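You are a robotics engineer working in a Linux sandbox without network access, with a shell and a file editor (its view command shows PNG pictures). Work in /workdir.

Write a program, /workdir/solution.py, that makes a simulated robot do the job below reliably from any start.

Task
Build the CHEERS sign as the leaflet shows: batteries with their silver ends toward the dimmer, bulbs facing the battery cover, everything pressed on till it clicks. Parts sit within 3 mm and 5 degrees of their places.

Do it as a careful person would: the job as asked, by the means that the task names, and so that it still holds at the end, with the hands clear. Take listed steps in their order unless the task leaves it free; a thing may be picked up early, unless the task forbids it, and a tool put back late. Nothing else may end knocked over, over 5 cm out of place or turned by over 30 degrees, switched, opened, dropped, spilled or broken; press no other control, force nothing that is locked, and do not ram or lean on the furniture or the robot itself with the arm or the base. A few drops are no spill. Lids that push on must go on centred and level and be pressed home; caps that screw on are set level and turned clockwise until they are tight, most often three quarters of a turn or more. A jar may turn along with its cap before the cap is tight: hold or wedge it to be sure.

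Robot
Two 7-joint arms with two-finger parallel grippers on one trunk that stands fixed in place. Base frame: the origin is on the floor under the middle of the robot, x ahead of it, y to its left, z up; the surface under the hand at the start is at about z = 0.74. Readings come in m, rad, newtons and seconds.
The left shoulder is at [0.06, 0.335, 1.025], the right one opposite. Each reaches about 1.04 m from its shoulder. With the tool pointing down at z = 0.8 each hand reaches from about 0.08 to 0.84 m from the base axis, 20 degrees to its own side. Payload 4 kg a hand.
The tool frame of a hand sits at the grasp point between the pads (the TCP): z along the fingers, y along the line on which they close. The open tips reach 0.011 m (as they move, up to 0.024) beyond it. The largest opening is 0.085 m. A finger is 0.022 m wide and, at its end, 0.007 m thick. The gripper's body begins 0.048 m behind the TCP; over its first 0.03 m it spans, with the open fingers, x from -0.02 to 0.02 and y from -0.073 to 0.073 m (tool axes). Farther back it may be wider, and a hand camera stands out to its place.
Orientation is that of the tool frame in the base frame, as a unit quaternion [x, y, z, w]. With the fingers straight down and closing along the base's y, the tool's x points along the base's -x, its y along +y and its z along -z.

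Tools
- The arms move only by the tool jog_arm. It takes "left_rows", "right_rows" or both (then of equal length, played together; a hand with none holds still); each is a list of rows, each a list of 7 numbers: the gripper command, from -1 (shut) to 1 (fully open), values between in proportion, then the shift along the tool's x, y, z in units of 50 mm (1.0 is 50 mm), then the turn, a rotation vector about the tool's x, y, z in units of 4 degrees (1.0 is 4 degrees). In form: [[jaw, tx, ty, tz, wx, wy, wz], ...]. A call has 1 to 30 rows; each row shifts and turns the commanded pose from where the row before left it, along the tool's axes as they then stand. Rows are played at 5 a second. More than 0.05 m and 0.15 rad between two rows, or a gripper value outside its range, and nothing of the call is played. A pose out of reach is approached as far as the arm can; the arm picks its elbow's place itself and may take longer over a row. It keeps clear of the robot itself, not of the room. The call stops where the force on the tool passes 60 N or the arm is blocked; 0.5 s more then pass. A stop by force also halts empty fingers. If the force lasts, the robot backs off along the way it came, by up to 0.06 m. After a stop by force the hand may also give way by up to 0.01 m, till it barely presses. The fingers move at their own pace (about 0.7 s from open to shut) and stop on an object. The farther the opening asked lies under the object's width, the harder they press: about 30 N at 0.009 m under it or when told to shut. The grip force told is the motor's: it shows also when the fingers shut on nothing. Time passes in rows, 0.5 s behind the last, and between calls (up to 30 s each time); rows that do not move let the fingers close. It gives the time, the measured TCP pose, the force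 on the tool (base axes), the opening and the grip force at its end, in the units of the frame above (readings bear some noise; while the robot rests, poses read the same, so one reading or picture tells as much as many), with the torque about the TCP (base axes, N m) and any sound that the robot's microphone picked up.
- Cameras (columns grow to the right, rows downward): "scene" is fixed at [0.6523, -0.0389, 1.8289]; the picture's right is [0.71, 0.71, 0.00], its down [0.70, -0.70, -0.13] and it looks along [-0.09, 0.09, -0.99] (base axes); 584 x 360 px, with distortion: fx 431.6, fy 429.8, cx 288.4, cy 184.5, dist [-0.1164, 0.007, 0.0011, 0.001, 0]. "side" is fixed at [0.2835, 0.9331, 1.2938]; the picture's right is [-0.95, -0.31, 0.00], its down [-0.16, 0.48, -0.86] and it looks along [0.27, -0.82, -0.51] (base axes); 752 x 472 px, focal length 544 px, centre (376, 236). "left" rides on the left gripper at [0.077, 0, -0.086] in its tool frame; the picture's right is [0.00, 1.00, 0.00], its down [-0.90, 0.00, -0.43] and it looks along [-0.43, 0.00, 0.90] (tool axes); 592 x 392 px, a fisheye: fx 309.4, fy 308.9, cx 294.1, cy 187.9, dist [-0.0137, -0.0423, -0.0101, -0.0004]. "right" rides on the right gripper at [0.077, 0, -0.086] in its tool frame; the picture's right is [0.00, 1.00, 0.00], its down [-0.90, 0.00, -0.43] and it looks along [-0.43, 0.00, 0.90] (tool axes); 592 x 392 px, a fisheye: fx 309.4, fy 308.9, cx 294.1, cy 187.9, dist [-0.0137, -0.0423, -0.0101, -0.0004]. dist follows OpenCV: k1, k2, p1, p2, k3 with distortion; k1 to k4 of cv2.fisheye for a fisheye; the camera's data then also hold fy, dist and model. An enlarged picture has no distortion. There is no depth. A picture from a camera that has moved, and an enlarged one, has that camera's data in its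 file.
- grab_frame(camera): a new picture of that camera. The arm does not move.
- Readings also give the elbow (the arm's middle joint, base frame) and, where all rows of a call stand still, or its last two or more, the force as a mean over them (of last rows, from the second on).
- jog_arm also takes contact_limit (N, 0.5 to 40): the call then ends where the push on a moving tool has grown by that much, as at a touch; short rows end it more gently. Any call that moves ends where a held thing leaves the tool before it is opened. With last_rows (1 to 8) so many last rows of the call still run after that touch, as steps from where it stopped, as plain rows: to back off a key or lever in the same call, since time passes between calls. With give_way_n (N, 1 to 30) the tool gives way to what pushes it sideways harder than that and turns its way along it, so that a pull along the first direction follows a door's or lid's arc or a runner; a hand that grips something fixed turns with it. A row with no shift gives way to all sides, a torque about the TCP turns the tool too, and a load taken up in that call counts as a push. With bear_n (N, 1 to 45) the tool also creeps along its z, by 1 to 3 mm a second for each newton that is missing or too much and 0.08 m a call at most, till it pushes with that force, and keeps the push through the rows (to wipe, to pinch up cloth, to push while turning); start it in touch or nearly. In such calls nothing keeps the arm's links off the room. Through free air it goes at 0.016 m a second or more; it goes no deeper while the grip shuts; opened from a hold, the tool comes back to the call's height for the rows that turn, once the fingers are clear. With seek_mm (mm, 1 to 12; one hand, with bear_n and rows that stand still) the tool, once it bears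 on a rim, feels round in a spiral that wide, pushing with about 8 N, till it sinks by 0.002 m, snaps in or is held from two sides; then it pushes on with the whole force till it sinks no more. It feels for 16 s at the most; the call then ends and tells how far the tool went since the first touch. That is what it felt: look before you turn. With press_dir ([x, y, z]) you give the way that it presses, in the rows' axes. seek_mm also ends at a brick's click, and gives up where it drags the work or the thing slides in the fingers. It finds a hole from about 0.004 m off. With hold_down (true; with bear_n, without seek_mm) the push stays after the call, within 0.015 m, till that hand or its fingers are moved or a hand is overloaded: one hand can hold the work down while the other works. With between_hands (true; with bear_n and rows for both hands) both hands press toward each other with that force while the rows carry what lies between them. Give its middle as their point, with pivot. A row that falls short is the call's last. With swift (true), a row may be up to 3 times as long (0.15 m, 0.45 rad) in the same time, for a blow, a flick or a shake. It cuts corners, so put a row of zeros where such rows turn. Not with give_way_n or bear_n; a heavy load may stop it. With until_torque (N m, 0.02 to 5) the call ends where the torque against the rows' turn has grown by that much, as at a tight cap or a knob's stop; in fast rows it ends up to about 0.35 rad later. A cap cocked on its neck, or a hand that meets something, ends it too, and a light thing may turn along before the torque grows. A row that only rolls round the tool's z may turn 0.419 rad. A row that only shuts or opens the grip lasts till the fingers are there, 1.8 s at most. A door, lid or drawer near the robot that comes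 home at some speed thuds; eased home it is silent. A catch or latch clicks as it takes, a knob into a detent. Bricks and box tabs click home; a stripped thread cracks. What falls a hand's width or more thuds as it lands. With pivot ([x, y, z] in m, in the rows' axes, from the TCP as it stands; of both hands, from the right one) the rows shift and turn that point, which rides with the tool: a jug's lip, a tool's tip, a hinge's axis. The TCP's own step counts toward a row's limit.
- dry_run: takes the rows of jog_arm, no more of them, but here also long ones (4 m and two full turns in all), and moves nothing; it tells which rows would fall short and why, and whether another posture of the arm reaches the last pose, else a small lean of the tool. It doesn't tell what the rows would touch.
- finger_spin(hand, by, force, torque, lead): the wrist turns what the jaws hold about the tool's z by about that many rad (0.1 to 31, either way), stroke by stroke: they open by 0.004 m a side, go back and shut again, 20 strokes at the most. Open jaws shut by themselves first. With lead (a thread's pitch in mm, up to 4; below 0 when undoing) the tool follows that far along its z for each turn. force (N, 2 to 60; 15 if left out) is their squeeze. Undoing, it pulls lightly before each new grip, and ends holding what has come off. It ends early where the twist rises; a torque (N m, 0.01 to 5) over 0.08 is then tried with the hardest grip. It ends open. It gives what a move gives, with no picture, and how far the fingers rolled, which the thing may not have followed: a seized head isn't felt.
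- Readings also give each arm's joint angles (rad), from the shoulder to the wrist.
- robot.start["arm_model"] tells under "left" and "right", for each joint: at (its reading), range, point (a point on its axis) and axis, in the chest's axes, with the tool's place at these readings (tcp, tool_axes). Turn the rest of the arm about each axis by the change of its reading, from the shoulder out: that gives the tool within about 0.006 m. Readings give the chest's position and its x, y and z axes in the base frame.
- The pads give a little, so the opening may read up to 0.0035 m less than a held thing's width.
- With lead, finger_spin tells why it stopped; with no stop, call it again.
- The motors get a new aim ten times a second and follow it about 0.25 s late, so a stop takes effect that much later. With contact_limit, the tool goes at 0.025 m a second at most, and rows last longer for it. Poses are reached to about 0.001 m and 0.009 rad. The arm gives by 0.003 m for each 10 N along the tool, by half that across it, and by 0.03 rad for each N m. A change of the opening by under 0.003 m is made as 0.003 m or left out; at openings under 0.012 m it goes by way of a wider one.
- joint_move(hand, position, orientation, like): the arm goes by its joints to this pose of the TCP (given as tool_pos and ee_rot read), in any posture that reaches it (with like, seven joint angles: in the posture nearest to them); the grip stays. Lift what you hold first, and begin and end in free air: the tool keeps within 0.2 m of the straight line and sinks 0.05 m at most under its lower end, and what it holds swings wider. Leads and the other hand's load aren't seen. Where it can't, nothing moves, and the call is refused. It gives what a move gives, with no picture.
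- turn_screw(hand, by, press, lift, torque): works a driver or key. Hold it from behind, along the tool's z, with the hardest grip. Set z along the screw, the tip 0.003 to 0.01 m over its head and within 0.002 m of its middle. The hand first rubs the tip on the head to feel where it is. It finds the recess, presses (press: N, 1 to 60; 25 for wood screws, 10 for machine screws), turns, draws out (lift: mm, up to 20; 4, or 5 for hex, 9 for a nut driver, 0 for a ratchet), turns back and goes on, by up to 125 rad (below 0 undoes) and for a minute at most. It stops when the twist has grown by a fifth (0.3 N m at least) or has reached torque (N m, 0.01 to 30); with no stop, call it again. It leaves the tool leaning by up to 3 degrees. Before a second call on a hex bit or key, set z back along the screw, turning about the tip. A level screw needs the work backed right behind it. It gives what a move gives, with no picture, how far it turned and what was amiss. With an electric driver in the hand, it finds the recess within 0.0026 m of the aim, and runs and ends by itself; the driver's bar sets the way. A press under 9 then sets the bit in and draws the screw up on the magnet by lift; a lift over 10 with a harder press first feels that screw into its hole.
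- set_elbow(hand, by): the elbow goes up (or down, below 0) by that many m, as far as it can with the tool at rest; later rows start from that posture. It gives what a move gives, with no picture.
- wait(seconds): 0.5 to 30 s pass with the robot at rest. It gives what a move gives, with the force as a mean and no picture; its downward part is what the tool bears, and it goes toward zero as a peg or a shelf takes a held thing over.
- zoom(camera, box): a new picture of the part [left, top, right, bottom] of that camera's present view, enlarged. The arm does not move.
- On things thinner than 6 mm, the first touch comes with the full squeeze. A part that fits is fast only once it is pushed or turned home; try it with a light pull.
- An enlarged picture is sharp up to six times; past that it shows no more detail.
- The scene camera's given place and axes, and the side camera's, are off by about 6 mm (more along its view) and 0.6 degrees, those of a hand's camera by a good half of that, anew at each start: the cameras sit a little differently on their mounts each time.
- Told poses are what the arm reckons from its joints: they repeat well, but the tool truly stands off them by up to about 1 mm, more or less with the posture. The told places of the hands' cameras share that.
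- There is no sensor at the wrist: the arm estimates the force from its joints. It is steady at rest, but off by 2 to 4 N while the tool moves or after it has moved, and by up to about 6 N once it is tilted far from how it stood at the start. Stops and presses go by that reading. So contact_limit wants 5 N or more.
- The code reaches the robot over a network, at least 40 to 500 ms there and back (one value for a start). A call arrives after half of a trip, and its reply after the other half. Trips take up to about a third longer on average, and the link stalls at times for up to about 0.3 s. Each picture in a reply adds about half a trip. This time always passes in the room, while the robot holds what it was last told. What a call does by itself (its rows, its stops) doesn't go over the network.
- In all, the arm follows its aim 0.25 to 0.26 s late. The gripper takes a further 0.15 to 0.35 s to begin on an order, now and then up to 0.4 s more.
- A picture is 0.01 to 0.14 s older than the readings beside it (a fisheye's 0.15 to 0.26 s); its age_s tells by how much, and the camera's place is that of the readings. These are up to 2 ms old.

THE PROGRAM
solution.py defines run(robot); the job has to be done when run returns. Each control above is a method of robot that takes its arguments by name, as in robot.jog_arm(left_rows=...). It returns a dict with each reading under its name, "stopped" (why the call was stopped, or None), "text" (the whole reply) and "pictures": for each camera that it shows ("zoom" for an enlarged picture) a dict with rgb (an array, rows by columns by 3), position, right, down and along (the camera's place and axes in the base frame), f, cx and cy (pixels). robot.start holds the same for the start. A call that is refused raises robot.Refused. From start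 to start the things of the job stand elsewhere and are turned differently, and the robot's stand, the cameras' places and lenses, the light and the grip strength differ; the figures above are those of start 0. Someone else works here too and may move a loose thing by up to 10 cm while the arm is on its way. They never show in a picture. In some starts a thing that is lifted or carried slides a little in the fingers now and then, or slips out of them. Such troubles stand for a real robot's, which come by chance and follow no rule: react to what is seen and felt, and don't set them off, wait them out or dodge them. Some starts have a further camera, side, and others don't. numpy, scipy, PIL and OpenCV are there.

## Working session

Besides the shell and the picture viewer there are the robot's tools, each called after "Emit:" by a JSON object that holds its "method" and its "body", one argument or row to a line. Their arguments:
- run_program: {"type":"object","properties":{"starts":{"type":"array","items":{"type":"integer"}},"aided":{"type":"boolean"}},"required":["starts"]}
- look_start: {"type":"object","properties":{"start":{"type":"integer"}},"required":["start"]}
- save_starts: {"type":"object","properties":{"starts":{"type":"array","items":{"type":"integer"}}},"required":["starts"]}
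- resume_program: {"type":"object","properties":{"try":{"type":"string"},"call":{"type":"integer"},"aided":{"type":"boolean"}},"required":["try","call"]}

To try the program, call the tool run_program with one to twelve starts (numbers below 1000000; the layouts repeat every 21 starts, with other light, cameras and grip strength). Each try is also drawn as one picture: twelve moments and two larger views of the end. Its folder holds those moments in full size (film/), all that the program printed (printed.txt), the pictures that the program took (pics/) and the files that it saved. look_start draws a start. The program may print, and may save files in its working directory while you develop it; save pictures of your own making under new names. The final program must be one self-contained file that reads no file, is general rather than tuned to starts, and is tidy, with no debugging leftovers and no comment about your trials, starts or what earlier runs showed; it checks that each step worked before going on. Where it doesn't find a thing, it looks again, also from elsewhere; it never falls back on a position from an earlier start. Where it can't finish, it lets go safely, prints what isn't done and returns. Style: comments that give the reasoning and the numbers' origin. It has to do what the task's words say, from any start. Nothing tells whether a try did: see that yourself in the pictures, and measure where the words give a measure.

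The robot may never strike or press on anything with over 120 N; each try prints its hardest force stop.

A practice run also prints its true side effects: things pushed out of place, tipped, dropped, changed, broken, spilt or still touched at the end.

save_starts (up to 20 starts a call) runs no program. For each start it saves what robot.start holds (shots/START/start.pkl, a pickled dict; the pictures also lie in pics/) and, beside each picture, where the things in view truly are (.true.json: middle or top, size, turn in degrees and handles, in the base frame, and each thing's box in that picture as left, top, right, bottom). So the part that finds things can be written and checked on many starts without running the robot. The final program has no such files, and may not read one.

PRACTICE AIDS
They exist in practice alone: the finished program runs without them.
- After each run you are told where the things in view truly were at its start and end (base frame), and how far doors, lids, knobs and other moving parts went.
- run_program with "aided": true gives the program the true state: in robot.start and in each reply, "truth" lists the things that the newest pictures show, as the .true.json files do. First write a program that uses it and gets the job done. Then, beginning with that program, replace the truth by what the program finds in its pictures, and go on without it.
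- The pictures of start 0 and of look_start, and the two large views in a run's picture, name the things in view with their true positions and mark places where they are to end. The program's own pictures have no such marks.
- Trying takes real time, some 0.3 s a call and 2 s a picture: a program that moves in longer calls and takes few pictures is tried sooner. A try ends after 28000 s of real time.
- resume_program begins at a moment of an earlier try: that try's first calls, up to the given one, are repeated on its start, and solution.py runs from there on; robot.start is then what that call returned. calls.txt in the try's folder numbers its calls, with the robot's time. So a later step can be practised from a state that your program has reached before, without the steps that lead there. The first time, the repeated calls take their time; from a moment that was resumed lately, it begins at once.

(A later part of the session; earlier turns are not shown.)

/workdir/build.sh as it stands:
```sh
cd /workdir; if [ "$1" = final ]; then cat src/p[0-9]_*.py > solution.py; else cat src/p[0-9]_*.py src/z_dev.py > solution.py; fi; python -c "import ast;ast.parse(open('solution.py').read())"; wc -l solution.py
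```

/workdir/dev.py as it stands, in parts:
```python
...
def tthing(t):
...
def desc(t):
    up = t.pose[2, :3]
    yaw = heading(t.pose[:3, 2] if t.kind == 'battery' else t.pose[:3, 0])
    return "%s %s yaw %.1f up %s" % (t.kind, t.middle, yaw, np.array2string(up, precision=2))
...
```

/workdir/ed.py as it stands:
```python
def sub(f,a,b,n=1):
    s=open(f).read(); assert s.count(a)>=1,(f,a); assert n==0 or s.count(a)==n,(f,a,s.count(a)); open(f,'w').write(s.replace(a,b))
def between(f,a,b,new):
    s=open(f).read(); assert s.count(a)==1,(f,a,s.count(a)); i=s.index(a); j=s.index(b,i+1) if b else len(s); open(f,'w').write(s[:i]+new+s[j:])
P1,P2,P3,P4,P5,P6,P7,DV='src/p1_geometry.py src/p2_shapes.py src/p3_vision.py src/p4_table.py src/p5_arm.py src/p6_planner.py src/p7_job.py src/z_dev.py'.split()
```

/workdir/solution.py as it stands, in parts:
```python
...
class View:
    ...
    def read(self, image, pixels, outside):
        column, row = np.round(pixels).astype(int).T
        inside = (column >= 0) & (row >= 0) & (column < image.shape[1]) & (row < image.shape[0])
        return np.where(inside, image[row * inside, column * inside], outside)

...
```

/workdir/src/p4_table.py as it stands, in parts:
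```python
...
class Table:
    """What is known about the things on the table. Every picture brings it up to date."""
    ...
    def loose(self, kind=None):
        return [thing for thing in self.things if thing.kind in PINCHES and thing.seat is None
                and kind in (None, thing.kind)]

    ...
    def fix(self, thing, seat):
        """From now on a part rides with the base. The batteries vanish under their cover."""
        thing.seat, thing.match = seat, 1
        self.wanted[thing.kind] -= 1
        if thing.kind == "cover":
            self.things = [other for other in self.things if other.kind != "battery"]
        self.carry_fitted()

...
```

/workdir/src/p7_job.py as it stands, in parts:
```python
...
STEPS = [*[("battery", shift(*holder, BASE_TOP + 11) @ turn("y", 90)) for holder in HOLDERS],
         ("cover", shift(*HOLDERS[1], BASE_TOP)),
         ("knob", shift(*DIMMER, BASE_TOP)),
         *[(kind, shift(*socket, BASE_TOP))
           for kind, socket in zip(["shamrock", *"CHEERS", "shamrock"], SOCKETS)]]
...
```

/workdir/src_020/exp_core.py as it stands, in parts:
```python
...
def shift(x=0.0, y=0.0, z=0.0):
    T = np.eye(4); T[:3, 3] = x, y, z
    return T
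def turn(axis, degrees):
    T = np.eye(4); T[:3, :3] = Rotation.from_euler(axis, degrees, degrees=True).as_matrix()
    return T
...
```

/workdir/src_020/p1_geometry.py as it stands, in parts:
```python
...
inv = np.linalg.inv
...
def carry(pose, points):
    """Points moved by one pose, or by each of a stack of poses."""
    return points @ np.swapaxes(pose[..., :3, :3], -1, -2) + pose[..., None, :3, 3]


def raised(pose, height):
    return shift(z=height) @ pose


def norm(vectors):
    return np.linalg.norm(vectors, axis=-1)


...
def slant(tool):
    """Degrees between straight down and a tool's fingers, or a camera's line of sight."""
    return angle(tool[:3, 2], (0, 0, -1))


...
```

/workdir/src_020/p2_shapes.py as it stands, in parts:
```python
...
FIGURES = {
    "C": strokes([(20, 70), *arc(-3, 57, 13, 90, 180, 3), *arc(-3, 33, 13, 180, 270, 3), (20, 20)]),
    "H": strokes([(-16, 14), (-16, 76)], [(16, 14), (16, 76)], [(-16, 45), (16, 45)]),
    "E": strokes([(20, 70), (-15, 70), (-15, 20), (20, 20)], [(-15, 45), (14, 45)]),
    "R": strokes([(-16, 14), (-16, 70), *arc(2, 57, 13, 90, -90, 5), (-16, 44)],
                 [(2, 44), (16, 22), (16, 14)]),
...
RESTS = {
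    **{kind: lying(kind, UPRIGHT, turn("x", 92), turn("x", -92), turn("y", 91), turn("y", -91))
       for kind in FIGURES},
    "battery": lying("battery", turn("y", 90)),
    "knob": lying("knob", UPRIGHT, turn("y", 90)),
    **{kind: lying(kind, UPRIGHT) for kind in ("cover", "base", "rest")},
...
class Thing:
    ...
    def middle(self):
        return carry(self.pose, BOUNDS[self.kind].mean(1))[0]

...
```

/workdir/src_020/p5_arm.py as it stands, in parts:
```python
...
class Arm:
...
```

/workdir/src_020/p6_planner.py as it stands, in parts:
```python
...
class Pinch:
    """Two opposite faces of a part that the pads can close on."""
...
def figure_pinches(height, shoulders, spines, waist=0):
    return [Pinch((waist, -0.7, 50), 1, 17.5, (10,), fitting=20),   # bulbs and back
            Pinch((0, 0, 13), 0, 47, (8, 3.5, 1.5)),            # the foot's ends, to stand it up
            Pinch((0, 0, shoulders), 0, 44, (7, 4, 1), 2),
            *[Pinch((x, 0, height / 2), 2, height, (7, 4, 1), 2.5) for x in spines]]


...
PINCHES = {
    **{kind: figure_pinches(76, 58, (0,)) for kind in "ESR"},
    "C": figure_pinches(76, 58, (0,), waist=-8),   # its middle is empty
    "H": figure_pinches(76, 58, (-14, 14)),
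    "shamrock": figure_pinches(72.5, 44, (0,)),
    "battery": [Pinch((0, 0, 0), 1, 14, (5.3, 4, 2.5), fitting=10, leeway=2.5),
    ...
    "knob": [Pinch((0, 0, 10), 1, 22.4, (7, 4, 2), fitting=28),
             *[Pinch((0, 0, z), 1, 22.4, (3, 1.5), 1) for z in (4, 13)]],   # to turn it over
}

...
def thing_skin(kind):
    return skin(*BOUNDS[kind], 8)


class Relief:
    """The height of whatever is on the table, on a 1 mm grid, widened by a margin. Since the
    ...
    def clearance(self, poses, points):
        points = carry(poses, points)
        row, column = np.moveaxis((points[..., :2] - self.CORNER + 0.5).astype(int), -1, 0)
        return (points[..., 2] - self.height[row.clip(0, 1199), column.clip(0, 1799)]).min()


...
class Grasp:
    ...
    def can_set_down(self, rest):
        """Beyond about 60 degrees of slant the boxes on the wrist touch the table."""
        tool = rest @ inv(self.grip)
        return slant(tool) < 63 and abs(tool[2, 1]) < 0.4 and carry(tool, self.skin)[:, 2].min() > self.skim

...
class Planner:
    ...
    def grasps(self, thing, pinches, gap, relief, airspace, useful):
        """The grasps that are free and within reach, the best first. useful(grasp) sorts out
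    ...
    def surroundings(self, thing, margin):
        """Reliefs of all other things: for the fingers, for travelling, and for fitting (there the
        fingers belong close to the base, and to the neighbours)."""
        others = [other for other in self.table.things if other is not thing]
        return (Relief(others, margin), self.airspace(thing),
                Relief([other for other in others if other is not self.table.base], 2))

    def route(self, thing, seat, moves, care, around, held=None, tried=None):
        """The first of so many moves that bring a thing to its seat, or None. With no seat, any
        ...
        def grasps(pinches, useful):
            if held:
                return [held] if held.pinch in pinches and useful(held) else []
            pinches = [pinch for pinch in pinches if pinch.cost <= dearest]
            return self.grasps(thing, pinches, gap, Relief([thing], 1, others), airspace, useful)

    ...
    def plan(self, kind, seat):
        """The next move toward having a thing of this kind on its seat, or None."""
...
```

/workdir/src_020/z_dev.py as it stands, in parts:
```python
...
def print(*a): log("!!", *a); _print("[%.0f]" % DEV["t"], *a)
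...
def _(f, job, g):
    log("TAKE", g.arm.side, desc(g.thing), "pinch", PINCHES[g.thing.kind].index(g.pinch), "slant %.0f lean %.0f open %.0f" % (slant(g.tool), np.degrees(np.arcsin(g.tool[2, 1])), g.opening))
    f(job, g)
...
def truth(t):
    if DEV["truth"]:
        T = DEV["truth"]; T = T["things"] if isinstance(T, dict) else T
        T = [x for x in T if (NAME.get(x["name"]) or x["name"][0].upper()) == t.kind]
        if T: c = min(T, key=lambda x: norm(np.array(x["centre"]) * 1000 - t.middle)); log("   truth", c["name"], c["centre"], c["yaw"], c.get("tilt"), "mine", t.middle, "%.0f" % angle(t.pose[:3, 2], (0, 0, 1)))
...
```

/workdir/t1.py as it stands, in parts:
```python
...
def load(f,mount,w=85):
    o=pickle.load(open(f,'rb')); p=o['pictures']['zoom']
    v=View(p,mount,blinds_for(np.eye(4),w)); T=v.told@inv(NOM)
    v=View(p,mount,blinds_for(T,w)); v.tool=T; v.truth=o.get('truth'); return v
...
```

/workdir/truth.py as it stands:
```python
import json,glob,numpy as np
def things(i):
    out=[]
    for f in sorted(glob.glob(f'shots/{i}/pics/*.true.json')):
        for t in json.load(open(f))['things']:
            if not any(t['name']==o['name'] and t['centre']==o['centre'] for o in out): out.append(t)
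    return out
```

View /workdir/v/a.png

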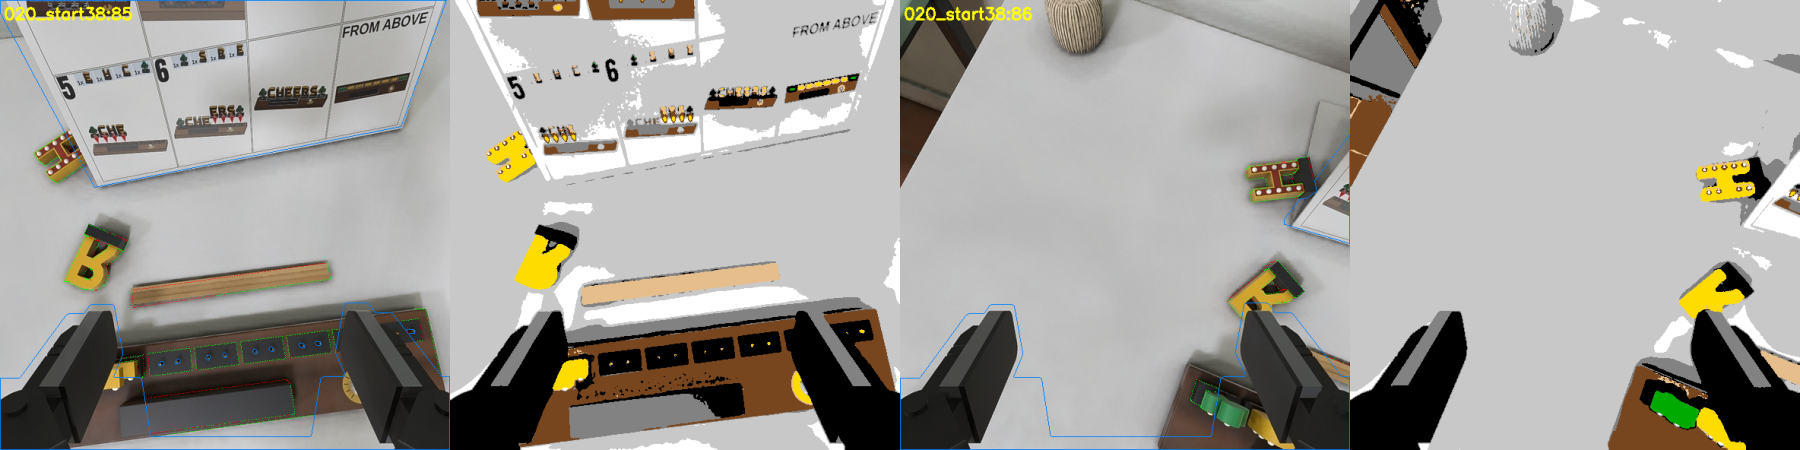

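```bash
cd /workdir && export OMP_NUM_THREADS=1; for s in 22 23 36 37 39 40; do python lg.py 020_start$s 0 9999 short | grep -v "moved rest\|search -> True\|+ new .* 0.[89][0-9]$" | cut -c1-150; done
```

```text
== runs/020_start22
[ 105.4] v11 + new rest [664.9 100.6 743. ] yaw 90.2 std 1.00 0.73
[ 237.6] TAKE right battery [ 775.2 -141. 747. ] yaw -81.0  pinch 0 slant 6 lean 6 open 28
[ 264.1] ~ jog_arm {} stopped in row 4 (right hand): the held thing left the tool; the commanded pose is now the measured one
[ 265.9] !! Setback: the battery has slipped out of the fingers
[ 265.9] SEARCH battery 2
[ 272.0] TAKE right battery [ 780.4 -139.9 747. ] yaw -79.7  pinch 0 slant 6 lean -6 open 28
[ 427.2] !! Setback: the fingers did not close on the shamrock as they should
[ 440.3] v40 - lost shamrock [ 426.1 -379.1 750.7] yaw 108.4 down
[ 440.3] !! Setback: the shamrock is not where it was
[ 440.3] SEARCH shamrock 2
[ 617.2] v51 grip [-1.9 0.1 20.5] d [-1.4 0.1 6.6] [0. 0.1 0. ] 0.43 0.94 w 17.5
[ 630.9] press 25 {} True [ 0.3 2.1 -2.7]
[ 848.9] ~ refused joint_move it found no way there; nothing moved
[1059.8] ~ joint_move {} heard: thud / stopped (left hand): the held thing left the tool; the commanded pose is now the measured one
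[1061.9] !! Setback: the S has slipped out of the fingers
[1061.9] SEARCH S 2
[1120.2] ~ refused joint_move it found no way there; nothing moved
[1125.9] ~ joint_move {} stopped (left hand): the held thing left the tool; the commanded pose is now the measured one
[1127.8] !! Setback: the S has slipped out of the fingers
[1127.8] SEARCH S 2
[1239.5] v89 grip [ 0.7 0.6 34. ] d [ 0.5 0.6 19.8] [-0.1 -0.1 -0. ] 0.43 0.94 w 17.5 UNTRUSTED
[1239.5] !! Setback: the S has slid too far in the fingers
[1343.0] EXAMINE shamrock [404.6 -60.9 750.7] from v98
[1363.7] -> shamrock [404.6 -60.9 750.7] yaw 59.7 down 0.99 askew False
[1442.3] v104 grip [-0.7 -0.1 22.3] d [-0.5 -0.1 7.6] [0.1 0. 0. ] 0.34 0.97 w 17.5
[1470.3] !! END pictures 106
== runs/020_start23
[ 104.3] v11 + new rest [665.1 149.5 743. ] yaw 90.0 std 1.00 0.73
[ 126.7] v15 * moved battery [395.8 78.7 747. ] yaw -97.1  [2.4 2.2 0. ]
[ 132.5] SEARCH battery 2
[ 386.8] lower h 7.8 False err [-0.6 0.5] [0.2 0.4 0. ]
[ 425.0] ~ joint_move {} heard: thud / stopped (right hand): the held thing left the tool; the commanded pose is now the measured one
[ 426.8] !! Setback: the shamrock has slipped out of the fingers
[ 426.8] SEARCH shamrock 2
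[ 566.5] lower h 9.3 False err [0.4 0.1] [-0.4 -0.1 0.2]
[ 566.5] !! Setback: the C met something above the table
[ 598.9] ~ jog_arm {} stopped in row 6 (right hand): the held thing left the tool; the commanded pose is now the measured one
[ 600.9] !! Setback: the C has slipped out of the fingers
[ 600.9] SEARCH C 2
[ 725.7] ~ refused joint_move it found no way there; nothing moved
[ 817.3] v73 base True [ 0. -0. 0. 0. 0. 0.] 0.17 0.15
[ 888.4] v76 grip [-0.2 -0.1 18. ] d [ 0.8 -0.1 4. ] [ 0. 0.1 -0. ] 0.38 0.94 w 17.7
[ 986.0] ~ joint_move {} heard: thud
[ 986.7] ~ joint_move {} stopped (left hand): the held thing left the tool; the commanded pose is now the measured one
[ 988.2] !! Setback: the E has slipped out of the fingers
[ 988.2] SEARCH E 2
[ 997.9] v82 + new E [505. 64.5 776.6] yaw 88.6 up [ 0. -1. -0.03] 0.81 0.70
[ 997.9] TAKE left E [505. 64.5 776.6] yaw 88.6 up [ 0. -1. -0.03] pinch 2 slant 0 lean 0 open 54
[1004.2] EXAMINE E [505. 64.5 776.6] from v84
[1035.1] v86 - lost E [504.8 65.1 776.6] yaw 90.4 up [ 0. -1. -0.03]
[1035.1] v86 + new E [492.1 64.9 776.6] yaw 90.5 down 0.80 0.71
[1035.1] -> E [492.7 64.8 769.3] yaw 90.0 up [-0.01 0.86 0.51] 0.95 askew True
[1147.8] EXAMINE E [375.7 69.9 778. ] from v92
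[1175.7] -> E [375.1 70.1 778. ] yaw -30.0 std 0.92 askew False
[1196.0] ~ joint_move {} stopped (left hand): the held thing left the tool; the commanded pose is now the measured one
[1197.6] !! Setback: the E has slipped out of the fingers
[1197.6] SEARCH E 2
[1207.6] EXAMINE E [454.3 110.1 750.6] from v98
[1234.9] -> E [454.2 110. 750.6] yaw -74.6 up [ 0. -1. -0.03] 0.94 askew False
[1246.2] v101 base True [ 0. -0. 0. 0. 0. 0.] 0.12 0.15
[1311.3] lower h 7.0 False err [-0.4 1.1] [0.2 0.1 0.2]
[1354.0] lower h 8.5 False err [0.6 0. ] [-0. 0. -0.]
[1362.1] ~ jog_arm {'bear_n': 25, 'seek_mm': 3} the right tool went since the first touch: [-0.0011, -0.0009, -0.0013] / heard: snap / stopped in row 
[1362.1] press 25 {'seek_mm': 3} True [-0.7 -1.2 0. ]
[1418.0] lower h 8.1 False err [ 0.1 -0.2] [ 0. -0.1 0.1]
[1457.0] v112 grip [-0.1 0. 18.3] d [0.5 0. 4.9] [-0. 0. 0.] 0.42 0.93 w 17.7
[1477.0] TAKE left S [451.6 250.9 750.6] yaw -160.4 down pinch 1 slant 6 lean 6 open 54
[1532.4] ~ refused joint_move it found no way there; nothing moved
[1611.8] TAKE right shamrock [ 531.8 -132.3 750.7] yaw -130.6 up [ 0. -1. -0.03] pinch 1 slant 33 lean 0 open 57
[1622.5] v123 base True [ 0. 0. 0. 0. 0. -0.] 0.21 0.36
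[1622.5] EXAMINE shamrock [ 531.8 -132.3 750.7] from v124
[1650.6] -> shamrock [ 532.1 -133.1 750.7] yaw -131.6 up [ 0. -1. -0.03] 0.93 askew False
[1650.6] TAKE right shamrock [ 532.1 -133.1 750.7] yaw -131.6 up [ 0. -1. -0.03] pinch 1 slant 33 lean 0 open 57
[1749.7] v131 grip [-0.7 -0.1 21.2] d [-0.4 -0.1 7.6] [0. 0. 0.] 0.28 0.94 w 17.7
[1767.0] !! END pictures 132
== runs/020_start36
[ 104.2] v11 + new rest [664.8 99.2 743. ] yaw 89.9 std 1.00 0.71
[ 167.7] v19 grip [-2. -0.2 24.2] d [-2.9 0. 3.4] [0. 0. 0.] 0.40 0.76 w 13.9
[ 171.2] lower h 11.5 False err [ 0.5 -0.1] [-0.1 0. -0.4]
[ 173.8] press 25 {} True [ 0. 3.1 -4.1]
[ 205.7] !! Setback: the fingers did not close on the battery as they should
[ 211.1] v22 - lost battery [749.3 233.9 747. ] yaw 70.2 
[ 211.1] !! Setback: the battery is not where it was
[ 211.1] SEARCH battery 2
[ 267.5] TAKE left battery [767.9 150.6 747. ] yaw -60.0  pinch 3 slant 16 lean 0 open 21
[ 367.1] lower h -0.3 False err [-0.2 -1.6] [ 0.2 0. -0. ]
[ 371.3] lower h 17.1 False err [-0.1 0.3] [-0.4 0.2 -0.1]
[ 377.8] lower h 1.9 False err [-0.4 -2.4] [-0.6 0.2 -0. ]
[ 386.4] ~ jog_arm {'bear_n': 25, 'seek_mm': 4} the left tool went since the first touch: [-0.0004, -0.0007, -0.0012] / heard: snap / stopped in row 1
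[ 386.4] press 25 {'seek_mm': 4} True [-0.4 -3.1 -1. ]
[ 389.0] press 30 {} True [-0.4 -3. -1.1]
[ 460.4] ~ joint_move {} stopped (right hand): the held thing left the tool; the commanded pose is now the measured one
[ 462.0] !! Setback: the shamrock has slipped out of the fingers
[ 462.0] SEARCH shamrock 2
[ 526.4] v48 grip [ 1.3 -0.4 20.6] d [ 1.3 -0.4 2.2] [-0. -0.1 0. ] 0.80 0.87 w 46.9
[ 615.6] ~ refused joint_move it found no way there; nothing moved
[ 818.3] lower h 9.7 False err [ 0.6 -0. ] [ 0.1 -0.3 -0.1]
[ 822.6] ~ jog_arm {'bear_n': 25, 'seek_mm': 3} the left tool went since the first touch: [-0.0004, -0.0019, -0.0099] / heard: snap / stopped in row 1
[ 822.6] press 25 {'seek_mm': 3} True [ 0.2 -1.6 -0.3]
[ 906.9] v70 grip [-1.3 0.1 17.6] d [-0.5 0.1 3.3] [-0.1 0. -0. ] 0.38 0.95 w 17.5
[ 985.1] ~ refused joint_move it found no way there; nothing moved
[1071.3] v81 base True [0. 0. 0. 0. 0. 0.] 0.36 0.53
[1353.6] ~ refused joint_move it found no way there; nothing moved
[1410.2] v100 grip [-0.6 -0.1 18.6] d [-0.5 -0.1 3.8] [0.1 0. 0. ] 0.33 0.97 w 17.5
[1435.0] !! END pictures 102
== runs/020_start37
[ 112.8] v11 + new rest [714.5 149.2 743. ] yaw 90.4 std 1.00 0.75
[ 123.0] v13 base True [-1.2 4.6 0. 0. 0. 0.2] 0.31 0.95
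[ 144.0] SEARCH E 2
[ 160.1] v19 * moved battery [775.7 455.3 747. ] yaw -59.5  [0.4 3.2 0. ]
[ 184.9] v23 * moved battery [776.1 451.2 747. ] yaw -60.4  [ 0.3 -4.1 0. ]
[ 245.8] lower h 4.4 False err [-0.1 2.1] [ 0. 0.1 -0. ]
[ 248.6] press 25 {} True [-0.1 2.1 -1. ]
[ 338.2] ~ joint_move {} stopped (left hand): the held thing left the tool; the commanded pose is now the measured one
[ 340.2] !! Setback: the battery has slipped out of the fingers
[ 340.2] SEARCH battery 2
[ 345.4] TAKE left battery [698.3 187.4 747. ] yaw -91.2  pinch 5 slant 16 lean 0 open 60
[ 395.1] v39 * moved battery [421.7 147. 747. ] yaw -60.3  [-2.9 -2. 0. ]
[ 433.6] TAKE left cover [781.6 198.9 751.5] yaw 86.8 std pinch 0 slant 10 lean 6 open 45
[ 570.7] lower h 6.8 False err [-0.3 -0.7] [-0.1 -0.1 -0.2]
[ 623.1] lower h 9.8 False err [ 0. -0.4] [-0.1 0.1 0.2]
[ 633.0] ~ jog_arm {'bear_n': 25, 'seek_mm': 3} the left tool went since the first touch: [0.0, 0.0035, 0.0009] / stopped in row 10 (left hand): it sa
[ 633.0] press 25 {'seek_mm': 3} False [0.1 3.9 2.4]
[ 635.8] press 25 {} True [0.1 2.4 0.4]
[ 864.4] v67 base True [ 0. 0. 0. 0. 0. -0.] 0.13 0.40
[ 964.3] lower h 48.7 False err [0.1 0.2] [0.1 0.2 0.1]
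[ 964.3] !! Setback: the E met something above the table
[ 967.4] v73 grip [-38.4 -0.6 41.2] d [-38.4 -1.2 22.2] [-0. 0.3 0. ] 0.75 0.90 w 40.7 UNTRUSTED
[1045.2] v78 base True [ 0. 0. 0. 0. 0. -0.] 0.09 0.36
[1154.9] v83 grip [ 0.5 0.1 18.4] d [0.2 0.1 4.1] [ 0.2 0. -0. ] 0.40 0.90 w 17.6
[1165.8] v84 grip [-0.5 0.3 23. ] d [-1. 0.1 4.6] [ 0.1 -0. -0. ] 0.27 0.97 w 17.6
[1188.6] v86 base True [ 0. 0. 0. 0. 0. -0.] 0.09 0.50
[1421.8] v97 grip [ 0.1 -0.1 33.2] d [-0.5 -0.1 18.7] [0.4 0. 0. ] 0.40 0.90 w 17.6 UNTRUSTED
[1421.8] !! Setback: the S has slid too far in the fingers
[1429.0] v98 grip [ 2.4 -0.1 33.2] d [ 2.3 -0.1 -0. ] [ 0.2 0. -0. ] 0.63 0.92 w 17.6 UNTRUSTED
[1616.2] !! END pictures 108
== runs/020_start39
[ 108.4] v11 + new cover [772.5 71.8 751.5] yaw 95.1 std 1.00 0.71
[ 125.6] v14 * moved cover [769.4 71.9 751.5] yaw 96.9 std [-3.1 0.1 0. ]
[ 227.8] lower h 7.7 False err [-0.8 0.9] [ 0.4 0.2 -0. ]
[ 235.6] TAKE right battery [790.2 -85.8 747. ] yaw -75.5  pinch 6 slant 16 lean -0 open 60
[ 285.7] v27 * moved battery [448. 11.5 747. ] yaw -89.3  [-8.1 0.8 0. ]
[ 320.4] TAKE left cover [769.4 71.9 751.5] yaw 96.9 std pinch 0 slant 17 lean -6 open 45
[ 341.6] v32 grip [-0. -0. 21.] d [ 0.2 -0. 2.1] [-0.1 0.1 0.3] 0.67 1.00 w 32.3
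[ 599.1] TAKE left H [699.8 255.3 750.6] yaw 49.5 down pinch 2 slant 0 lean 0 open 54
[ 668.2] ~ refused joint_move it found no way there; nothing moved
[ 683.1] v54 grip [ 0.5 -0.2 14.8] d [ 0.6 -0.2 -2.1] [-0. -0. 0.1] 0.81 0.96 w 47.4
[ 737.0] v57 grip [-0.6 -0.1 26.1] d [-1.3 0. 12.4] [-0. -0. 0.1] 0.22 0.98 w 17.6 UNTRUSTED
[ 737.0] !! Setback: the H has slid too far in the fingers
[ 936.1] v70 grip [-0.9 0.4 18.2] d [-1.6 0.4 -0.1] [ 0. -0.3 0. ] 0.82 0.81 w 46.7
[1049.2] v77 base True [ 0. 0. 0. 0. 0. -0.] 0.20 0.58
[1348.1] !! END pictures 94
== runs/020_start40
[ 107.0] v11 + new rest [714.2 100.5 743. ] yaw 89.7 std 1.00 0.74
[ 267.3] v27 * moved battery [452.5 56.1 747. ] yaw 149.7  [-2. -4.7 0. ]
[ 306.2] TAKE left cover [782.7 130. 751.5] yaw 93.1 std pinch 0 slant 10 lean -6 open 45
[ 335.3] v32 grip [ 0.2 0. 22.2] d [1.1 0. 2. ] [-0. 0.2 0.2] 0.72 1.00 w 31.9
[ 408.4] v39 base True [ 0. 0. 0. 0. 0. -0.] 0.14 0.32
[ 421.8] ~ refused joint_move it found no way there; nothing moved
[ 514.0] v45 base True [-0. 0. 0. 0. 0. -0.] 0.23 0.18
[ 527.7] ~ refused joint_move it found no way there; nothing moved
[ 761.2] v59 - lost E [384. 179.9 750.6] yaw 121.7 down
[ 761.2] !! Setback: the E is not where it was
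[ 761.2] SEARCH E 2
[ 853.7] lower h 9.4 False err [ 0.2 -0.1] [ 0.3 -0.2 -0.2]
[ 863.4] ~ jog_arm {'bear_n': 25, 'seek_mm': 3} the left tool went since the first touch: [-0.0001, -0.0006, -0.0013] / heard: snap / stopped in row 1
[ 863.4] press 25 {'seek_mm': 3} True [ 0.3 -1.7 -0.3]
[1073.2] TAKE left S [755.5 294.9 750.6] yaw -9.6 down pinch 1 slant 6 lean 6 open 61
[1313.1] !! END pictures 92
```

```bash
cd /workdir && export OMP_NUM_THREADS=1; cat > t20.py <<'E'
# random landing places round each part's start: is there a plan?
from dev import *
import truth
class R: pass
r=R(); r.start=pickle.load(open('shots/2/start.pkl','rb'))
def leaf(i):
    for d in sorted(glob.glob('runs/0[12]*_start*'),reverse=True):
        if int(d.split('start')[1])%21==i and glob.glob(d+'/v012.pkl'):
            th=pickle.load(open(d+'/v012.pkl','rb'))['things']
            L=[Thing(*t) for t in th if t[0] in('leaflet','base','rest')]
            if any(t.kind=='leaflet' for t in L): return L
def scene(i,k,sig):
    rng=np.random.default_rng(1000*i+k)
    L=leaf(i)
    if not L: return
    arms=[Arm(r,'left'),Arm(r,'right')]; tb=Table(k for k,_ in STEPS)
    tb.things=[tthing(t) for t in truth.things(i) if t['name'] not in('leaflet','sign base','cell rest')]+L
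    for t in tb.things:
        if t.kind in FIGURES: t.pose=raised(t.pose,740-t.bottom)
    tb.base=next(t for t in L if t.kind=='base'); lf=next(t for t in L if t.kind=='leaflet')
    step=int(rng.integers(len(STEPS)))
    for kind,seat in STEPS[:step]:
        c=tb.loose(kind)
        if c: tb.fix(min(c,key=lambda t:norm(t.middle-carry(tb.base.pose,seat[:3,3])[0])),seat)
    kind,seat=STEPS[step]; c=tb.loose(kind)
    if not c: return
    t=min(c,key=lambda t:norm(t.middle-carry(tb.base.pose,seat[:3,3])[0]))
    for o in c:
        if o is not t: o.match=0.5
    rel=Relief([o for o in tb.things if o is not t and o is not lf],0); m=t.middle
    for _ in range(50):
        rs=RESTS[kind]; rest=rs[rng.choice([1,2,1,2,3,4,0])] if kind in FIGURES else rs[rng.integers(len(rs))]
        P=shift(*(m[:2]+rng.normal(0,sig,2)),740)@turn('z',rng.uniform(0,360))@rest
        q=carry(inv(lf.pose@turn('x',-27))@P,thing_skin(kind))
        if rel.clearance(P,thing_skin(kind))>-3 and not((abs(q[:,0])<212)&(abs(q[:,1]-1)<6)).any() and not (abs(q[:,0])<200).all()*(q[:,1]>0).all() and P[0,3]>280: break
    else: return
    t.pose=P; pl=Planner(arms,tb)
    for a in arms: a.joints=pl.PARKED
    return pl,t,seat,lf
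if __name__=='__main__':
  n=f=0
  for i in eval(sys.argv[1]):
    for k in range(int(sys.argv[2])):
        s=scene(i,k,60)
        if not s: continue
        pl,t,seat,lf=s; t0=time.time(); m=pl.plan(t.kind,pl.table.base.pose@seat); n+=1
        if not m: f+=1; print(i,k,desc(t),'r %.0f'%min(np.hypot(t.middle[0]-60,t.middle[1]-s) for s in(330,-330)),'leaf',carry(inv(lf.pose),t.middle)[0,:2].round(),'base',carry(inv(pl.table.base.pose),t.middle)[0,:2].round(),'%.0fs'%(time.time()-t0),flush=True)
  print('fails',f,'of',n)
E
(timeout 570 python t20.py "range(0,10)" 30 > /tmp/a.txt & timeout 570 python t20.py "range(10,20)" 30 > /tmp/b.txt; wait); cat /tmp/a.txt /tmp/b.txt | sed 's/  */ /g'
```

```text
4 22 cover [874.67 114.41 751.5 ] yaw 97.2 up [0. 0. 1.] r 843 leaf [ 46. -28.] base [ 37. 269.] 1s
5 19 knob [901.03 319.99 751.2 ] yaw -140.2 up [-1. 0. 0.] r 841 leaf [-242. 4.] base [-219. 247.] 1s
6 11 C [ 372.62 -139.85 763.07] yaw -157.5 up [ 1. 0. -0.02] r 366 leaf [ 269. -457.] base [ 291. -182.] 14s
6 27 C [441.91 -79.56 763.07] yaw -104.7 up [ 1. 0. -0.02] r 457 leaf [ 208. -388.] base [ 231. -113.] 10s
fails 4 of 300
14 13 knob [830.92 -19.27 751.2 ] yaw -75.9 up [-1. 0. 0.] r 831 leaf [278. -38.] base [269. 226.] 1s
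16 27 shamrock [ 905.42 -232.4 763.1 ] yaw 176.4 up [-1. 0. -0.02] r 851 leaf [437. 119.] base [383. 299.] 1s
19 17 knob [ 940.07 -139.89 751.2 ] yaw 82.6 up [-1. 0. 0.] r 900 leaf [237. 77.] base [240. 337.] 1s
fails 3 of 300
```

```bash
cd /workdir && export OMP_NUM_THREADS=1; python - <<'E'
from ed import *
sub(P6,'''             *[Pinch((0, 0, z), 1, 22.4, (3, 1.5), 1) for z in (4, 13)]],   # to turn it over
''','''             *[Pinch((0, 0, z), 1, 22.4, (3, 1.5), 1) for z in (4, 13)],   # to turn it over
             Pinch((0, 0, 8.6), 2, 17.2, (7, 4, 2), 2)],
''')
E
cat > t21.py <<'E'
from t20 import *
for i,k in eval(sys.argv[1]):
    pl,t,seat,lf=scene(i,k,60); tb=pl.table; goal=tb.base.pose@seat
    print(i,k,desc(t)); 
    for n in range(5):
        t0=time.time(); m=pl.plan(t.kind,goal)
        if not m: print('  none %.0f'%(time.time()-t0)); break
        g=m.grasp; print('  ',g.thing.kind,g.arm.side,PINCHES[g.thing.kind].index(g.pinch),g.opening,'slant %.0f'%slant(g.tool),'->',desc(Thing(g.thing.kind,m.target)),m.final,'%.1f'%(time.time()-t0))
        g.thing.pose=m.target
        if m.final: break
    if not m:
        for care in pl.CARE:
            ar=pl.surroundings(t,care[0]); gs=pl.grasps(t,PINCHES[t.kind],care[1],Relief([t],1,ar[0]),ar[1],lambda g:True)
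            print('  ',care,len(gs),{PINCHES[t.kind].index(g.pinch) for g in gs},'standable',sum(g.can_set_down(RESTS[t.kind][0]) for g in gs),'free move',bool(pl.route(t,None,1,care,ar)))
E
python t21.py "[(6,11),(6,27),(5,19),(14,13),(19,17),(16,27),(4,22)]" | sed 's/  */ /g'
```

```text
6 11 C [ 372.62 -139.85 763.07] yaw -157.5 up [ 1. 0. -0.02]
 none 14
 (9, 7, 1.9) 13 {0, 3} standable 0 free move True
 (4, 5, 1.9) 44 {3} standable 0 free move False
 (2, 3.5, 1.9) 30 {3} standable 0 free move False
 (4, 5, 9) 44 {3} standable 0 free move True
 (2, 3.5, 9) 30 {3} standable 0 free move True
 (1, 2.5, 9) 16 {3} standable 0 free move True
6 27 C [441.91 -79.56 763.07] yaw -104.7 up [ 1. 0. -0.02]
 none 10
 (9, 7, 1.9) 18 {0} standable 0 free move True
 (4, 5, 1.9) 52 {3} standable 0 free move False
 (2, 3.5, 1.9) 40 {3} standable 0 free move False
 (4, 5, 9) 52 {3} standable 0 free move True
 (2, 3.5, 9) 40 {3} standable 0 free move True
 (1, 2.5, 9) 0 set() standable 0 free move False
5 19 knob [901.03 319.99 751.2 ] yaw -140.2 up [-1. 0. 0.]
 knob left 3 27.2 slant 42 -> knob [534.66 100.76 751.2 ] yaw 150.0 up [-1. 0. 0.] False 2.5
 knob left 0 36.4 slant 15 -> knob [504.66 -19.24 751.2 ] yaw 90.0 up [-1. 0. 0.] False 1.5
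 knob right 2 36.4 slant 33 -> knob [504.66 -19.24 748.6 ] yaw -60.0 up [0. 0. 1.] False 1.2
 knob right 0 36.4 slant 0 -> knob [630.96 -29.29 774.6 ] yaw 165.1 up [0. 0. 1.] True 1.2
14 13 knob [830.92 -19.27 751.2 ] yaw -75.9 up [-1. 0. 0.]
 knob right 3 27.2 slant 24 -> knob [454.56 88.83 751.2 ] yaw -120.0 up [-1. 0. 0.] False 1.9
 knob left 2 36.4 slant 33 -> knob [424.56 128.83 748.6 ] yaw -120.0 up [0. 0. 1.] False 1.1
 knob left 0 36.4 slant 0 -> knob [580.85 118.77 774.6 ] yaw 120.1 up [0. 0. 1.] True 1.0
19 17 knob [ 940.07 -139.89 751.2 ] yaw 82.6 up [-1. 0. 0.]
 none 1
 (9, 7, 1.9) 0 set() standable 0 free move False
 (4, 5, 1.9) 0 set() standable 0 free move False
 (2, 3.5, 1.9) 0 set() standable 0 free move False
 (4, 5, 9) 0 set() standable 0 free move False
 (2, 3.5, 9) 0 set() standable 0 free move False
 (1, 2.5, 9) 0 set() standable 0 free move False
16 27 shamrock [ 905.42 -232.4 763.1 ] yaw 176.4 up [-1. 0. -0.02]
 none 1
 (9, 7, 1.9) 0 set() standable 0 free move False
 (4, 5, 1.9) 0 set() standable 0 free move False
 (2, 3.5, 1.9) 0 set() standable 0 free move False
 (4, 5, 9) 0 set() standable 0 free move False
 (2, 3.5, 9) 0 set() standable 0 free move False
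 (1, 2.5, 9) 0 set() standable 0 free move False
4 22 cover [874.67 114.41 751.5 ] yaw 97.2 up [0. 0. 1.]
 none 1
 (9, 7, 1.9) 0 set() standable 0 free move False
 (4, 5, 1.9) 0 set() standable 0 free move False
 (2, 3.5, 1.9) 0 set() standable 0 free move False
 (4, 5, 9) 0 set() standable 0 free move False
 (2, 3.5, 9) 0 set() standable 0 free move False
 (1, 2.5, 9) 0 set() standable 0 free move False
```

```bash
cd /workdir && export OMP_NUM_THREADS=1; python - <<'E'
from ed import *
sub(P6,'''    "C": figure_pinches(76, 58, (0,), waist=-8),   # its middle is empty
''','''    # The C's middle is empty. When it lies on its spine, the tips can't go far past that.
    "C": figure_pinches(76, 58, (0,), waist=-8) + [Pinch((-8, -0.7, 50), 1, 17.5, (3,), 1)],
''')
E
python t21.py "[(6,11),(6,27)]" | sed 's/  */ /g'
cat > t22.py <<'E'
# every kind in every rest, alone on the table
from t20 import *
for kind in sys.argv[1:]:
  seat=next(s for k,s in STEPS if k==kind)
  for ri,rest in enumerate(RESTS[kind]):
    out=''
    for x,y,yaw in ((400,100,0),(420,-200,100),(760,150,200),(700,500,290),(560,-300,45)):
        arms=[Arm(r,'left'),Arm(r,'right')]
        for a in arms: a.joints=Planner.PARKED
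        tb=Table(k for k,_ in STEPS); tb.base=Thing('base',shift(605,150,740)@turn('z',-90)); t=Thing(kind,shift(x,y,740)@turn('z',yaw)@rest); tb.things=[tb.base,t]
        pl=Planner(arms,tb); s=''
        for n in range(6):
            m=pl.plan(kind,tb.base.pose@seat)
            if not m: s+='FAIL'; break
            s+=str(PINCHES[kind].index(m.grasp.pinch)); t.pose=m.target
            if m.final: break
        out+=' '+s
    print(kind,ri,out,flush=True)
E
(timeout 500 python t22.py C H E knob > /tmp/a.txt & timeout 500 python t22.py R S shamrock battery cover > /tmp/b.txt; wait); cat /tmp/a.txt /tmp/b.txt
```

```text
6 11 C [ 372.62 -139.85 763.07] yaw -157.5 up [ 1. 0. -0.02]
 C right 0 31.5 slant 0 -> C [404.61 111.27 763.07] yaw -120.0 up [ 1. 0. -0.02] False 0.4
 C left 4 31.5 slant 33 -> C [404.61 231.27 778. ] yaw 30.0 up [0. 0. 1.] False 0.2
 C left 0 31.5 slant 8 -> C [581.45 286.3 804. ] yaw -89.9 up [0. 0. 1.] True 0.1
6 27 C [441.91 -79.56 763.07] yaw -104.7 up [ 1. 0. -0.02]
 C right 4 31.5 slant 33 -> C [404.61 151.27 778. ] yaw -30.0 up [0. 0. 1.] False 0.2
 C left 0 31.5 slant 0 -> C [581.45 286.3 804. ] yaw -89.9 up [0. 0. 1.] True 0.1
C 0  0 00 0 0 00
C 1  10 10 10 10 10
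C 2  10 110 110 110 10
C 3  00 00 00 00 00
C 4  040 40 040 40 40
H 0  0 00 0 0 00
H 1  10 10 10 10 10
H 2  10 110 110 110 10
H 3  00 00 00 00 00
H 4  000 00 000 00 00
E 0  0 00 0 0 00
E 1  10 10 10 10 10
E 2  10 110 110 110 10
E 3  00 00 00 00 00
E 4  000 00 000 00 00
knob 0  0 0 0 0 0
knob 1  20 20 20 20 20
R 0  0 0 0 0 0
R 1  10 10 10 10 10
R 2  10 110 110 110 10
R 3  00 00 00 00 00
R 4  000 00 000 00 00
S 0  0 0 0 0 0
S 1  10 10 10 10 10
S 2  10 110 110 110 10
S 3  00 00 00 00 00
S 4  000 00 000 00 00
shamrock 0  0 00 0 0 00
shamrock 1  10 10 10 10 10
shamrock 2  10 110 110 110 10
shamrock 3  00 00 00 00 00
shamrock 4  000 00 000 00 00
battery 0  0 00 0 0 00
cover 0  0 0 0 0 0
```

```bash
cd /workdir && grep -c "slipped out" runs/0{12,13,14,15,16,17,18,19,20}*/log.txt | awk -F: '{n++; s+=$2; if($2>0)k++} END{print n" tries",s" slips",k" tries with slips"}'; grep -ho "the [A-Za-z]* has slipped out" runs/*/log.txt | sort | uniq -c; grep -h -A4 "cover has slipped" runs/*/log.txt | cut -c1-150; grep -l "cover has slipped" runs/*/log.txt; grep -c TAKE runs/0{19,20}*/log.txt | awk -F: '{n++; s+=$2} END{print s/n}'
```

```text
49 tries 45 slips 20 tries with slips
      4 the C has slipped out
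     11 the E has slipped out
      1 the H has slipped out
      3 the R has slipped out
      8 the S has slipped out
      4 the battery has slipped out
      2 the knob has slipped out
     12 the shamrock has slipped out
33.0833grep: runs/014*/log.txt: No such file or directory
grep: runs/015*/log.txt: No such file or directory
```

```bash
cd /workdir && sh build.sh final && awk '{ if (length>120) a++; if (length>110) b++; if (length>100) c++ } END {print a,b,c,NR}' solution.py; for f in src/p*.py; do awk -v f=$f 'length>110 {print f":"NR": "$0}' $f; done; python -m pyflakes solution.py 2>&1 | head; python - <<'E'
import ast,re,collections
s=open('/workdir/solution.py').read(); t=ast.parse(s)
names=set()
for n in ast.walk(t):
    if isinstance(n,(ast.FunctionDef,ast.ClassDef)): names.add(n.name)
    if isinstance(n,ast.Assign):
        for x in n.targets:
            for y in ast.walk(x):
                if isinstance(y,ast.Name): names.add(y.id)
                if isinstance(y,ast.Attribute): names.add(y.attr)
    if isinstance(n,(ast.Import,ast.ImportFrom)):
        for a in n.names: names.add(a.asname or a.name)
print([n for n in names if len(re.findall(r'\b'+n+r'\b',s))<2])
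E
```

```text
1935 solution.py
 10 99 1935
src/p3_vision.py:231:         met = np.array([np.sum(abs(self.edges(self.pixels(points[cross] + (dx, 0, 0), base.pose), normals[cross],
src/p4_table.py:176:             adjust([view], self.things, [sliding(thing)], [span for span in (16, 10, 6, 3, 1.5, 1) if span <= reach])
src/p4_table.py:218:             area = stats[label, cv2.CC_STAT_AREA] * (norm(spot - view.camera[:3, 3]) / view.focal) ** 2 / stretch
src/p4_table.py:249:             for score, thing in best_matches(view, evidence, blobs[0], {kind: RESTS[kind] for kind in kinds})[:5]:
src/p4_table.py:273:             blobs = self.blobs(view, evidence == colour, np.multiply(self.AREAS[colour], (0.4, 2)), whole=False)
src/p4_table.py:286:             adjust(views, scene, [Freedom(thing, shift(*thing.middle), (8, 8, 8, 15, 15, 15))], (9, 6, 4, 2, 1.5))
src/p5_arm.py:39:         camera[:3, :3] = Rotation.from_matrix(np.c_[picture["right"], picture["down"], picture["along"]]).as_matrix()
src/p6_planner.py:191:             path = np.vstack([np.linspace(a, b, 3 + int(abs(b - a).max() / 0.03)) for a, b in zip(way, way[1:])])
src/p6_planner.py:261:                             grasp.cost = cost + self.aversion(grasp.tool) + self.strain(grasp.joints, arm.joints)
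src/p6_planner.py:358:             if move := self.route(held.thing, seat, moves, care, self.surroundings(held.thing, care[0]), held):
python3.13: No module named pyflakes
[]
```

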